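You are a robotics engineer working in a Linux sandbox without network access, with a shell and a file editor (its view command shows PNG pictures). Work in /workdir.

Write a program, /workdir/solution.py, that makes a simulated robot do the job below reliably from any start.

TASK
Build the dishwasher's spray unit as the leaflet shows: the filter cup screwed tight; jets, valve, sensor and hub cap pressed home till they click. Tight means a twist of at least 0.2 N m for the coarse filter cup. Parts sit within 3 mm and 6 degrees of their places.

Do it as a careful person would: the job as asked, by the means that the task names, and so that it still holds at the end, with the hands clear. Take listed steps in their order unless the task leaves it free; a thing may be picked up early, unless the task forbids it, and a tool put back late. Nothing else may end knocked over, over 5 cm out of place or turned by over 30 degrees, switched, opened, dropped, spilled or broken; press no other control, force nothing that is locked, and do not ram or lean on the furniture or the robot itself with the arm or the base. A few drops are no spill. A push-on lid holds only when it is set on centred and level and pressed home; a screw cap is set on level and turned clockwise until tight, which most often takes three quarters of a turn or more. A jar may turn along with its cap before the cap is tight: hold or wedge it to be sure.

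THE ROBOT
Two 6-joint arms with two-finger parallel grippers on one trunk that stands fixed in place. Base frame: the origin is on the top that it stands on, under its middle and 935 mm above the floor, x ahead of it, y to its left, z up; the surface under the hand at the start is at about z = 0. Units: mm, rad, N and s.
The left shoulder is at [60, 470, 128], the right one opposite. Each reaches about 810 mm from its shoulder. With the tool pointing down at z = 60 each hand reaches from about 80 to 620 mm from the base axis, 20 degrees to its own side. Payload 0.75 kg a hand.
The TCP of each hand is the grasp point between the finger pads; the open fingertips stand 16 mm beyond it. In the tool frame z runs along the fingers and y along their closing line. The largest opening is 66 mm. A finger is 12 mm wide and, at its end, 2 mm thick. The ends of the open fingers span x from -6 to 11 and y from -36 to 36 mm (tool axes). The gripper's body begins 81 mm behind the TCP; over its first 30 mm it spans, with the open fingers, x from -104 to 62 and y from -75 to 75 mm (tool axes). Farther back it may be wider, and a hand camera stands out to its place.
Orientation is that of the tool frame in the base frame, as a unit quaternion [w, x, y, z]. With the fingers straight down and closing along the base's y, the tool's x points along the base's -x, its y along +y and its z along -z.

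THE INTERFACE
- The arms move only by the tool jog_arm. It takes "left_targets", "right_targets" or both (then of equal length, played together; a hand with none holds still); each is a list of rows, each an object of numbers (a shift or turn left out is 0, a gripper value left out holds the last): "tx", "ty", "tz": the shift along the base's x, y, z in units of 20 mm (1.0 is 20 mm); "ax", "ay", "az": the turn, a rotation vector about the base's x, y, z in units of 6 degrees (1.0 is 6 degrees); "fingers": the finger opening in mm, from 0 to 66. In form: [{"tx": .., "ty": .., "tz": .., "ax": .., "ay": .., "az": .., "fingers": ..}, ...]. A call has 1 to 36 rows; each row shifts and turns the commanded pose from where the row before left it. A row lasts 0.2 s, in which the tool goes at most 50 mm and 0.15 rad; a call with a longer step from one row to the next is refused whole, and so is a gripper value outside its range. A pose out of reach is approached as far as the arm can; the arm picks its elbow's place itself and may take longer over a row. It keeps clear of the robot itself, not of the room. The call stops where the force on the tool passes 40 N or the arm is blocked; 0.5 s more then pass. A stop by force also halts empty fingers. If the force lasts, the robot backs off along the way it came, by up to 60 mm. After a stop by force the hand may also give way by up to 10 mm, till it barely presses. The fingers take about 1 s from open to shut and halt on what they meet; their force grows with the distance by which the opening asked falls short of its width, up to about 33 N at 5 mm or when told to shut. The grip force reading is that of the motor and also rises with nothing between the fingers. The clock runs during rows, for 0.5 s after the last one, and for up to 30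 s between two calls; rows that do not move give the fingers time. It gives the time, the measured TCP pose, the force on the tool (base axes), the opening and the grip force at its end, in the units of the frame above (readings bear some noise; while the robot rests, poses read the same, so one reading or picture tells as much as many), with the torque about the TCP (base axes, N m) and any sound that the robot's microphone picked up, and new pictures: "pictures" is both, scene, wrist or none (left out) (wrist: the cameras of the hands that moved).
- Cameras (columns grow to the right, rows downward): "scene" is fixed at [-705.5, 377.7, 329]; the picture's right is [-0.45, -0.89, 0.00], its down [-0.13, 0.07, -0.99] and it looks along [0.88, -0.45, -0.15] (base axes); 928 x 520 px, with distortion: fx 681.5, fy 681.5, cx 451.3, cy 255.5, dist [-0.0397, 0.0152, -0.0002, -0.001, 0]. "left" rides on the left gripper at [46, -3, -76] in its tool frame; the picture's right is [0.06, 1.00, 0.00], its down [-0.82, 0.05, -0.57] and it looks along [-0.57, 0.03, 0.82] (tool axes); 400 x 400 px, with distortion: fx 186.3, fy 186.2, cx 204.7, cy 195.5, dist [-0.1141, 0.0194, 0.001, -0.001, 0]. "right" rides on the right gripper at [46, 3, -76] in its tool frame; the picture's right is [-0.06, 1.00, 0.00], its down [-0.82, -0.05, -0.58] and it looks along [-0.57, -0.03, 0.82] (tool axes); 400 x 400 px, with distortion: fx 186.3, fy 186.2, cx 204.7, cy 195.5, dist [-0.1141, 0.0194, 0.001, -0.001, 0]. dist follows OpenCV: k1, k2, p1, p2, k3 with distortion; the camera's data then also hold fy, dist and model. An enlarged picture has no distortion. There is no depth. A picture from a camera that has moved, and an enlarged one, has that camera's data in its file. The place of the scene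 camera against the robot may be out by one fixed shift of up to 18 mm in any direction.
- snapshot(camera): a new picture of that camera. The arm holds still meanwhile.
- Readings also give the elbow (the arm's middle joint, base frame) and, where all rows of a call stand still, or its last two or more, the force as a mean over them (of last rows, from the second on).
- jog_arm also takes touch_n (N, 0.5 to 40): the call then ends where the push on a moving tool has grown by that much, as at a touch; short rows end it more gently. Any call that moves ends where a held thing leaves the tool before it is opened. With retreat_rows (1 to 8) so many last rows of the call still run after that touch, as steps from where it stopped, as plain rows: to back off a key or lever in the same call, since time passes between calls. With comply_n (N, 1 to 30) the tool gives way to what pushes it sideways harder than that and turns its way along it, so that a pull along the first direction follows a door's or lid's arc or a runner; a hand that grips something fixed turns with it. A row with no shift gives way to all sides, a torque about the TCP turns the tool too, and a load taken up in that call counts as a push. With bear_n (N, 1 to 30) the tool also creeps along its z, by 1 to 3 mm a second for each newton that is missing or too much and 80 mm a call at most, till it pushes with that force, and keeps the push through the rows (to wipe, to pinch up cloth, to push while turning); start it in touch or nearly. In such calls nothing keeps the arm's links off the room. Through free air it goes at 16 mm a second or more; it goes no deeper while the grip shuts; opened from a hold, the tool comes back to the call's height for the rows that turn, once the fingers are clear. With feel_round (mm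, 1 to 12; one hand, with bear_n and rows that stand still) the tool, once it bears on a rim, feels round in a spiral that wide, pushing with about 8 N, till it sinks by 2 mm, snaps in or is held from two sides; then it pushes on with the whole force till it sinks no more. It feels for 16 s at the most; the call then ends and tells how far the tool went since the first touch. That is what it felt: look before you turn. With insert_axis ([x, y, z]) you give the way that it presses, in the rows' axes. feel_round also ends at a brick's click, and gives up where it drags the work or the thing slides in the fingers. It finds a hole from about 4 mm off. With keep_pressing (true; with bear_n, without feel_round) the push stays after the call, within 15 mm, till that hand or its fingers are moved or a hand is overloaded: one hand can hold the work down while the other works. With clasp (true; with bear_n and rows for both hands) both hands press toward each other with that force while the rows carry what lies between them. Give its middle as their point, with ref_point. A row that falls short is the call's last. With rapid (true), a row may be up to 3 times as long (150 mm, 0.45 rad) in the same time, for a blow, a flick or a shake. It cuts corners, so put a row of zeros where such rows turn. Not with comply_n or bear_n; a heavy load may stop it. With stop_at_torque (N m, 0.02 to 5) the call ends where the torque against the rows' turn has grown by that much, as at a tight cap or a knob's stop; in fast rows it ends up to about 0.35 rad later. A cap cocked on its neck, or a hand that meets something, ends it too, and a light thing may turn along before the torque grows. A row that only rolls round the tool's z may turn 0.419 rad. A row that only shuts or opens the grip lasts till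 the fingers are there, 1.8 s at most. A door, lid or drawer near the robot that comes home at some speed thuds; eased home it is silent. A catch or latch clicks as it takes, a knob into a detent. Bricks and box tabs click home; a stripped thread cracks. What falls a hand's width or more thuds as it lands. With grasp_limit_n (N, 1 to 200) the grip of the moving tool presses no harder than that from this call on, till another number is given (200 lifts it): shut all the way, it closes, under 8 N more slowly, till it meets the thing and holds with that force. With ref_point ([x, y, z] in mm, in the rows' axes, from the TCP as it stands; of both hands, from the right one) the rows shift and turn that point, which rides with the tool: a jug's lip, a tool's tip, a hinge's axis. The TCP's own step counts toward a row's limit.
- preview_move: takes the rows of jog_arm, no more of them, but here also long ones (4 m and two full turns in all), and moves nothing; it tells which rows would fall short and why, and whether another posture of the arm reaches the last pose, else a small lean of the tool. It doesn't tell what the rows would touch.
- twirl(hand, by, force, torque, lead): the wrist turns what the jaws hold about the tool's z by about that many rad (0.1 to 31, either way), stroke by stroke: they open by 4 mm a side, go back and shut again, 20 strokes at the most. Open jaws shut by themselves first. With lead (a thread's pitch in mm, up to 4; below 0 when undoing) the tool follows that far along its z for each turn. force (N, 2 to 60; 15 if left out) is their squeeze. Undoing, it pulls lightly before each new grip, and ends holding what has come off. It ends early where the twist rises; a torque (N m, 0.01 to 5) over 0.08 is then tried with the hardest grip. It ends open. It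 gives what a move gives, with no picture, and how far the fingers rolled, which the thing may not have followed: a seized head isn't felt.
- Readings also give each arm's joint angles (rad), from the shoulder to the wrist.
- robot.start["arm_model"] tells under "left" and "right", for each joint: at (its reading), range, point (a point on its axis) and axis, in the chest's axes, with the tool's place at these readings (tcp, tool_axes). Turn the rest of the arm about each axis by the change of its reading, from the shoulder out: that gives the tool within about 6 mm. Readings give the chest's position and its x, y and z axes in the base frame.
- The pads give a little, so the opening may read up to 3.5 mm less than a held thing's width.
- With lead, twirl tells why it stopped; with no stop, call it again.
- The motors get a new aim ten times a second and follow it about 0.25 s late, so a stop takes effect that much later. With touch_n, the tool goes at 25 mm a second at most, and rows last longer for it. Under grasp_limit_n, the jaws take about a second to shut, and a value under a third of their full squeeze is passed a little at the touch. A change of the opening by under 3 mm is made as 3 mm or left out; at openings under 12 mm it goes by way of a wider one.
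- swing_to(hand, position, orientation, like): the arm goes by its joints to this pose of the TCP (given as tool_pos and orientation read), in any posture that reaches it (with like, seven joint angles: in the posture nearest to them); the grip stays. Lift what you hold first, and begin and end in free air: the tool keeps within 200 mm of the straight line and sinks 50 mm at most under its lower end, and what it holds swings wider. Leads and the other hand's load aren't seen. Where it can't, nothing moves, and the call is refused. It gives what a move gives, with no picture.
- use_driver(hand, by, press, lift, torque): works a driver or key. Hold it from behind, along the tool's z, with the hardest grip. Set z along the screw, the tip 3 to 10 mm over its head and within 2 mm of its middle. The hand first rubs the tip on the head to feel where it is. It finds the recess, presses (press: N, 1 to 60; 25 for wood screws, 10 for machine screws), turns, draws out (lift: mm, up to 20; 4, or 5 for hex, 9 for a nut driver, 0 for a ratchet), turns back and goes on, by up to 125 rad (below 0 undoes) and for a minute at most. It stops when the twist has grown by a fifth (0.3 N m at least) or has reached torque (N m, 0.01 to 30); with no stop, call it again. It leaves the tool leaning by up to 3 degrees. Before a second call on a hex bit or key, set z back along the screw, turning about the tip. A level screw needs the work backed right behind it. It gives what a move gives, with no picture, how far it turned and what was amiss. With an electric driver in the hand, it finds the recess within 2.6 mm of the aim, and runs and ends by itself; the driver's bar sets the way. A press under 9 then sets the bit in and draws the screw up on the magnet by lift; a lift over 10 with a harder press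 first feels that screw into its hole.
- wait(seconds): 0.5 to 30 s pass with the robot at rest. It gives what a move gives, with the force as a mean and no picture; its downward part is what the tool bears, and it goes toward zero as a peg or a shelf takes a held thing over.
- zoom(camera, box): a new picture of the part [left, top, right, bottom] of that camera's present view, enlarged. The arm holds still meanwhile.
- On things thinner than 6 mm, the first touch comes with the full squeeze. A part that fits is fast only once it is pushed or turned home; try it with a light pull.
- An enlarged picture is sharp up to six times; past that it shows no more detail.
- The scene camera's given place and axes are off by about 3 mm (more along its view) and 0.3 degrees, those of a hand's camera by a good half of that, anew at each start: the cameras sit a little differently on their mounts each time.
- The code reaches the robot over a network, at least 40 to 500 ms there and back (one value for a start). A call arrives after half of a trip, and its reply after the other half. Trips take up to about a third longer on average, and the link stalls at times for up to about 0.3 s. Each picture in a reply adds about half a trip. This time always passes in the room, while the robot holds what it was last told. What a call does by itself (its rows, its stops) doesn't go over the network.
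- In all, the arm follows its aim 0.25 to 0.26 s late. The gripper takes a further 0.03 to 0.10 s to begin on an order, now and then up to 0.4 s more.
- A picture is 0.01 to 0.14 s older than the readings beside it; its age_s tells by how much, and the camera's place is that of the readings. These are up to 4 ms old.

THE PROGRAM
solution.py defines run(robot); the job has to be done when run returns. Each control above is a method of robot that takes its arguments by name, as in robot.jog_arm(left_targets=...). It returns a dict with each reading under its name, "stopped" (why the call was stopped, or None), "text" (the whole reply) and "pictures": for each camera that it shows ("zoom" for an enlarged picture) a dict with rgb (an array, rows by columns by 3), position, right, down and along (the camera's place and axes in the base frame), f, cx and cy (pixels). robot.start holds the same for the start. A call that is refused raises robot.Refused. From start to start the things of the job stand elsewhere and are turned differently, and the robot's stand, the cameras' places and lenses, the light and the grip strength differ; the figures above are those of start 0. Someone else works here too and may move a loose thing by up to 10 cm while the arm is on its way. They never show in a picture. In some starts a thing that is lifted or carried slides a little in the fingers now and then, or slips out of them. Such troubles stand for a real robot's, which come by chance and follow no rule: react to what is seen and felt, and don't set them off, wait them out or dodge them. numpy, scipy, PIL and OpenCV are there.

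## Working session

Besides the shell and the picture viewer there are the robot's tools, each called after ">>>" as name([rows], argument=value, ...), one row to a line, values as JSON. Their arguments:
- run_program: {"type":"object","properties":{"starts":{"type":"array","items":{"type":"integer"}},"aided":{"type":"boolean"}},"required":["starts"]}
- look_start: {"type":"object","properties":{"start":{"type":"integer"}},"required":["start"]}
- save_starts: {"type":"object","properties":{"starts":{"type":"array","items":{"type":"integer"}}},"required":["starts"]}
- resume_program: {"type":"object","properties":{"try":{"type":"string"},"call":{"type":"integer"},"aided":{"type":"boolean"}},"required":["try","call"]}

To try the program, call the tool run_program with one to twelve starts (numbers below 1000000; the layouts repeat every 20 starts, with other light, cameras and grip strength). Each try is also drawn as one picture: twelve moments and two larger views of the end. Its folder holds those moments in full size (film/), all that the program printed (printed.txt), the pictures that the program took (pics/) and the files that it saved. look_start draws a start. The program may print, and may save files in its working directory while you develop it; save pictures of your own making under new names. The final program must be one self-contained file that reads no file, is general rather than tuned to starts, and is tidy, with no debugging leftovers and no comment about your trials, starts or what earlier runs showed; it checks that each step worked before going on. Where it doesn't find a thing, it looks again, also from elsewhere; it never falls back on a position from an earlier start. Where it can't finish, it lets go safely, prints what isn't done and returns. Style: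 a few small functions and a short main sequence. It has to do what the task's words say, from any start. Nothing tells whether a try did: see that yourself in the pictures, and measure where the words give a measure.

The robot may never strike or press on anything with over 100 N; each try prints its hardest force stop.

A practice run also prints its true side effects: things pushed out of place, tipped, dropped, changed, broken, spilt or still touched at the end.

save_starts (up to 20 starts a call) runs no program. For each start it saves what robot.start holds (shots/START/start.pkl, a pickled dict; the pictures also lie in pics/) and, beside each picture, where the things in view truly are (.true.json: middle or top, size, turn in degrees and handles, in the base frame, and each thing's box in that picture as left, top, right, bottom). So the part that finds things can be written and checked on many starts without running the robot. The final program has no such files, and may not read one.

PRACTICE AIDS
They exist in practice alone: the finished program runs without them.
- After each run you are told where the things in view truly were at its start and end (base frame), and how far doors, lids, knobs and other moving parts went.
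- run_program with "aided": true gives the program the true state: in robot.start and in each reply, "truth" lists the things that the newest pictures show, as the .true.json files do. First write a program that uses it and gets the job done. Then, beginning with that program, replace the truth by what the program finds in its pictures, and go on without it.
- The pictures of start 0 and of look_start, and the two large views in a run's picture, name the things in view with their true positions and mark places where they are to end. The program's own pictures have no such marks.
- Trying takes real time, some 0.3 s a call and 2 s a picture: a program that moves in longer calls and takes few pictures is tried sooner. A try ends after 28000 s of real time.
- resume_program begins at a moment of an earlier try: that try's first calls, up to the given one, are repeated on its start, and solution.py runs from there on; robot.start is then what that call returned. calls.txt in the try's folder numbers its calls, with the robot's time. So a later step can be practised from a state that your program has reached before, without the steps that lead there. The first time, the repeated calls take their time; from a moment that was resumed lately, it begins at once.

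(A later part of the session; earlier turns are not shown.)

View /tmp/end_f.png

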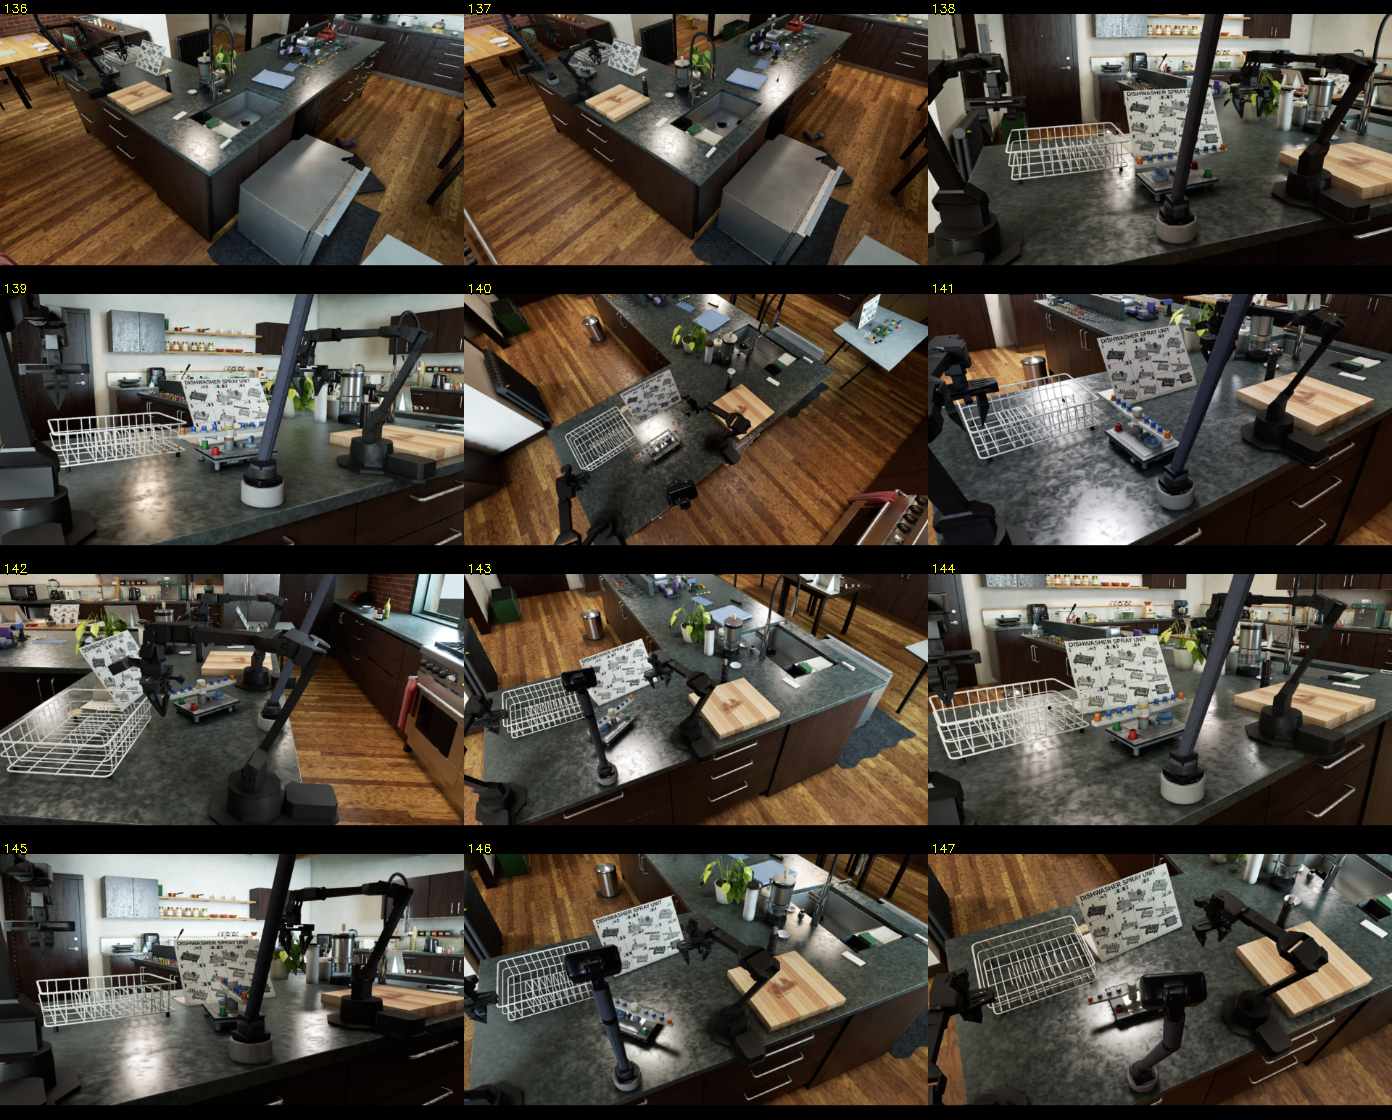

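View /tmp/end_s0.png

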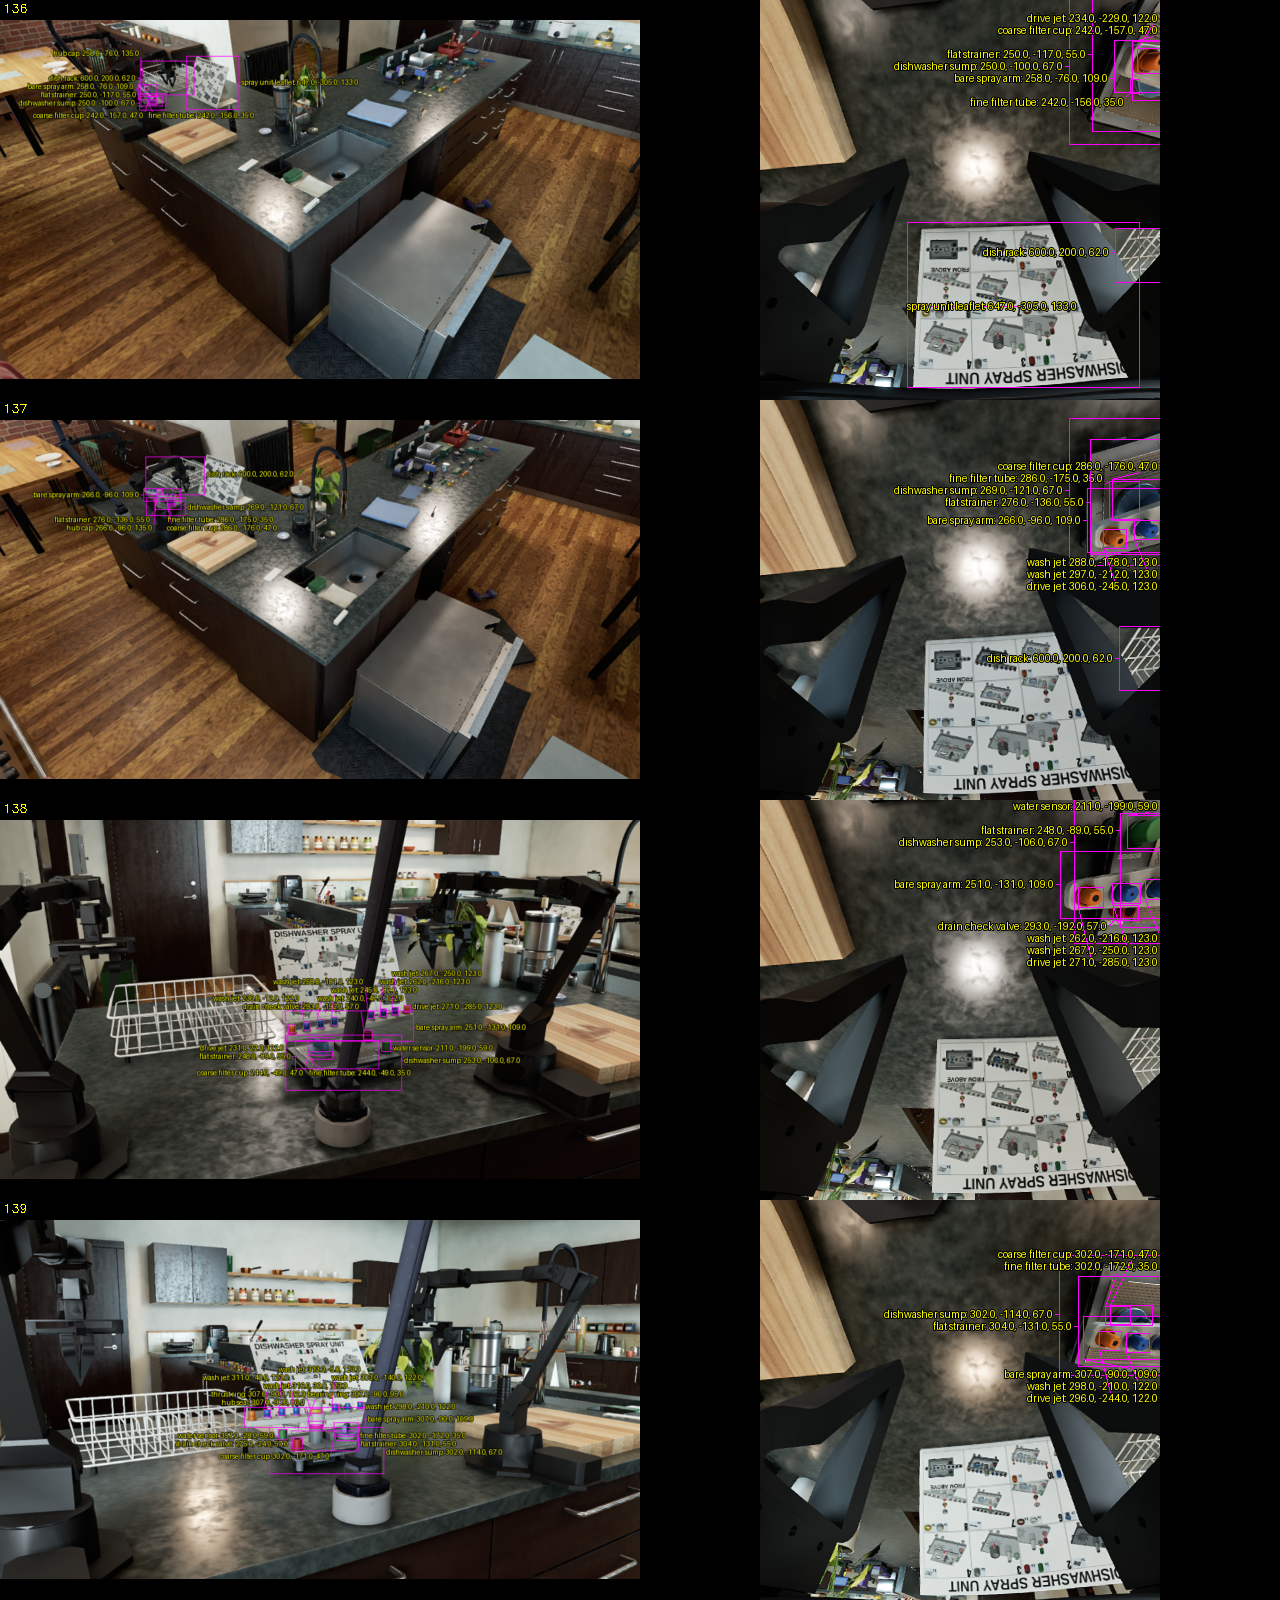

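View /tmp/end_s1.png

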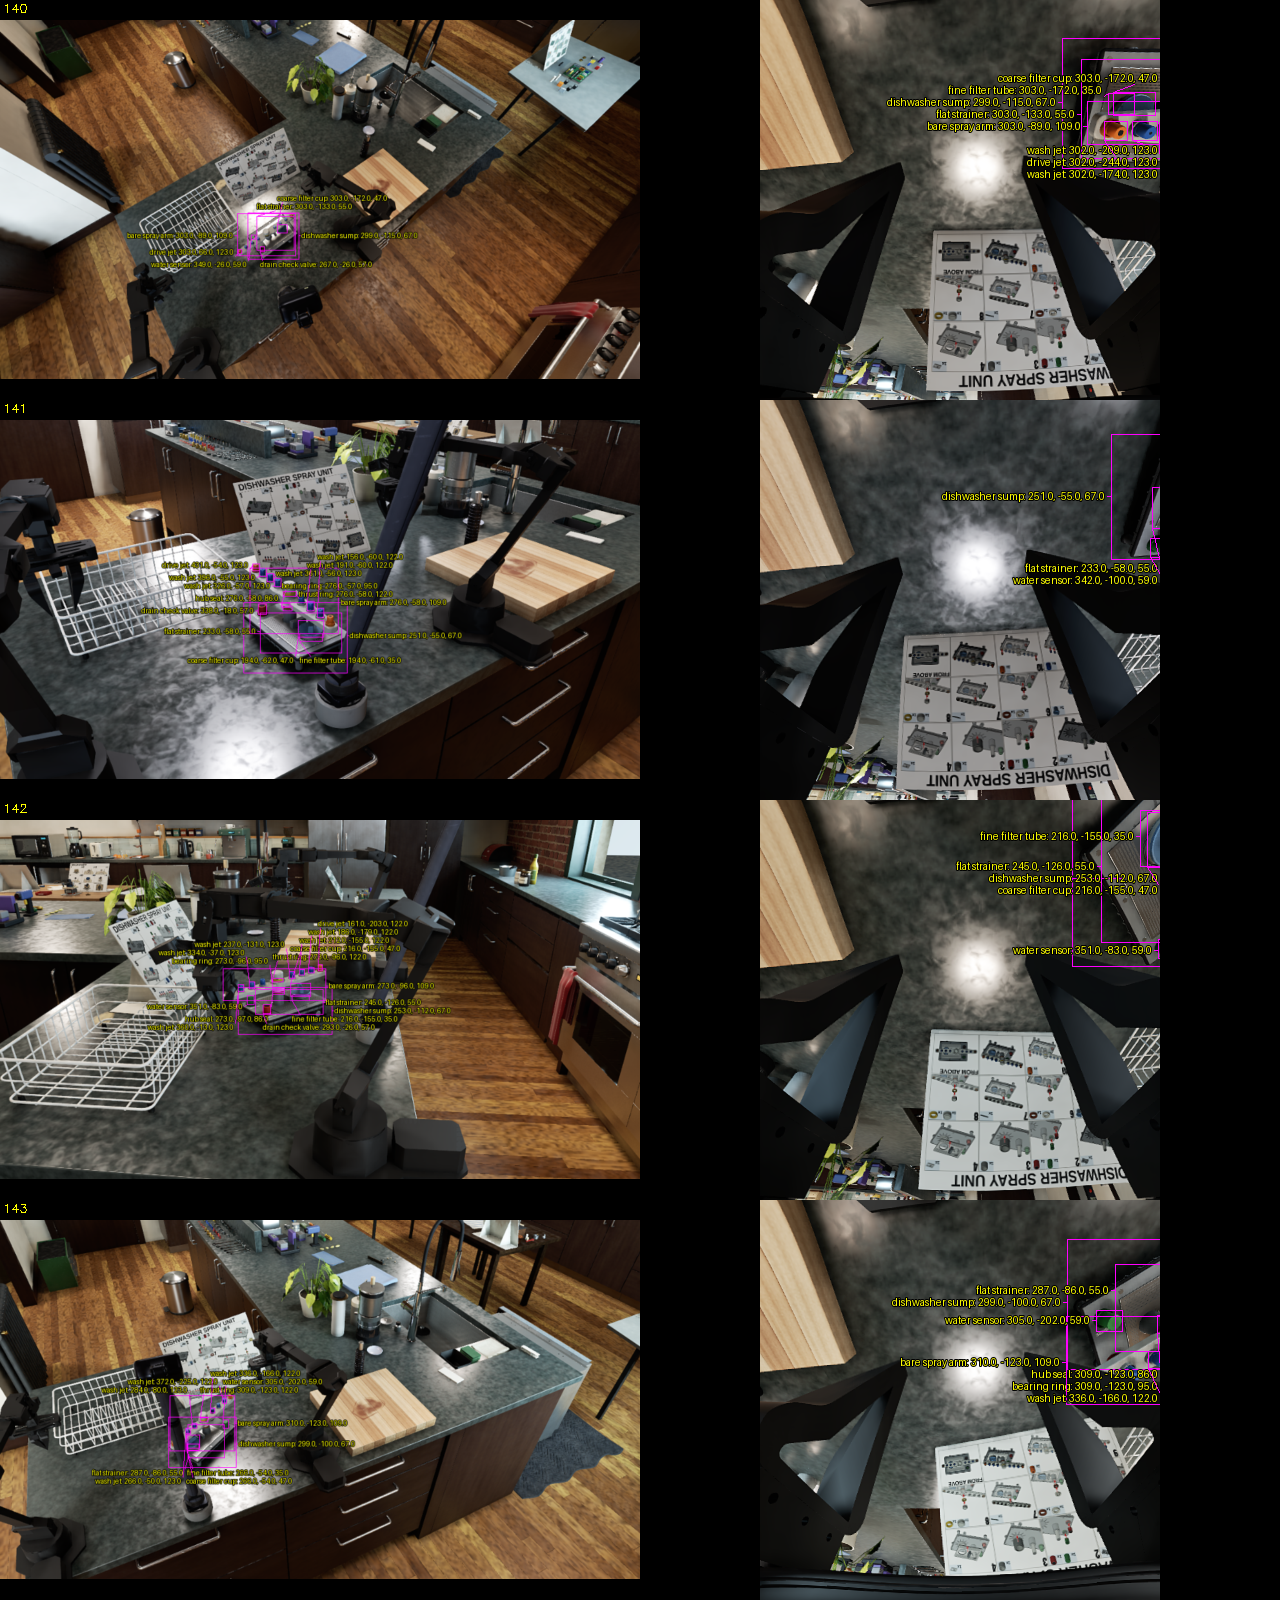

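View /tmp/end_s2.png

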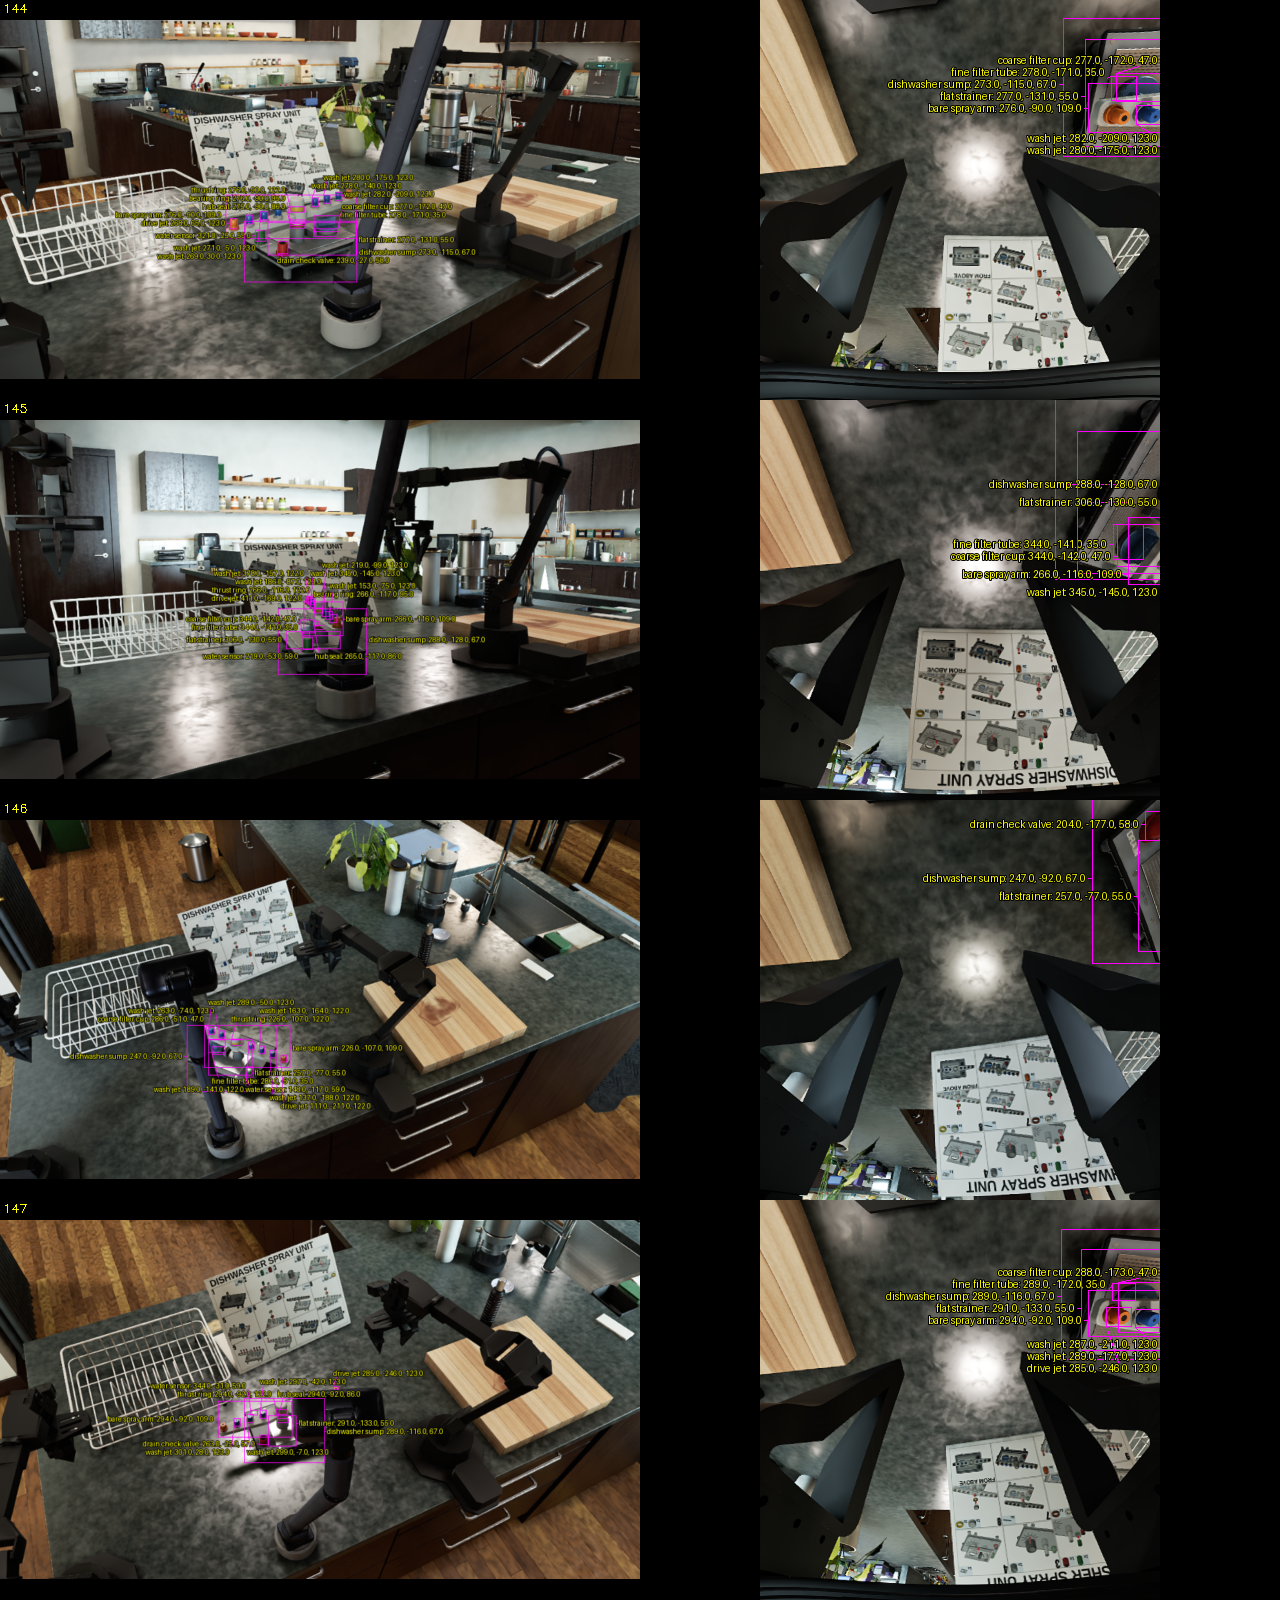

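```bash
cd /workdir; for s in 136 141 147; do cmp solution.py runs/053_start$s/solution.py && echo "same as run $s"; done; python -m py_compile solution.py && echo compiles; grep -nE "^(import|from) " solution.py; grep -nE "open\(|pickle|truth|imwrite|np\.(load|save)|time\.sleep|TODO|debug" solution.py; grep -n "print(" solution.py; grep -n "def screw_tight" -A32 solution.py
```

```text
same as run 136
same as run 141
same as run 147
compiles
2:from contextlib import suppress
3:from dataclasses import dataclass, field
4:from functools import cache
5:from heapq import heappop, heappush
6:from itertools import combinations, count, cycle, takewhile
8:import cv2
9:import numpy as np
10:from numpy.linalg import inv, norm
11:from scipy.optimize import least_squares
12:from scipy.spatial import cKDTree
13:from scipy.spatial.transform import Rotation
1845:    print('Not done:', ', '.join(seat.shape.name for seat in SEATS if seat not in done) or 'turning the spray arm along the sump')
1855:                print('The spray unit is built.')
1859:            print('Setback:', trouble)
1667:def screw_tight(bench, cup, stroke=-3.9, pitch=4.0):
1668-    """Turns the cup clockwise by its flange till the twist has grown well past what counts as tight."""
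1669-    free_twists = []
1670-    for _ in range(5):
1671-        hand = take_to_turn(bench, cup, stroke, 24)
1672-        start = hand.tool
1673-        for angles in np.linspace(0, stroke, 66)[1:].reshape(-1, 5):
1674-            hand.jog([hand.aim_for(hand.joints_at(up(rolled(start, angle), angle * pitch / (2 * np.pi))), 0) for angle in angles])
1675-            twist = hand.readings[hand.name + '_moment'][2]
1676-            cup.is_home = len(free_twists) > 0 and twist > np.median(free_twists) + 0.27
1677-            if cup.is_home:
1678-                break
1679-            free_twists.append(min(twist, 0.2))
1680-        cup.pose = up(cup.pose, hand.tool[2, 3] - start[2, 3])
1681-        let_go(hand)
1682-        if cup.is_home:
1683-            return
1684-    raise Trouble('the filter cup does not get tight')
1685-
1686-
1687-def nearer_hand(bench, point):
1688-    return min(bench.hands, key=lambda hand: norm(point - shoulder(hand.side)))
1689-
1690-
1691-def go_over(bench, point, part):
1692-    """Takes the nearer hand to that point, to look at the part. Returns the hand."""
1693-    hand = nearer_hand(bench, point)
1694-    travel(hand, easiest_tool(hand, touches(point), 66, part), 66)
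1695-    return hand
1696-
1697-
1698-def search_seats(bench):
1699-    """Looks whether a missing part has dropped into the seat that it was meant for."""
```

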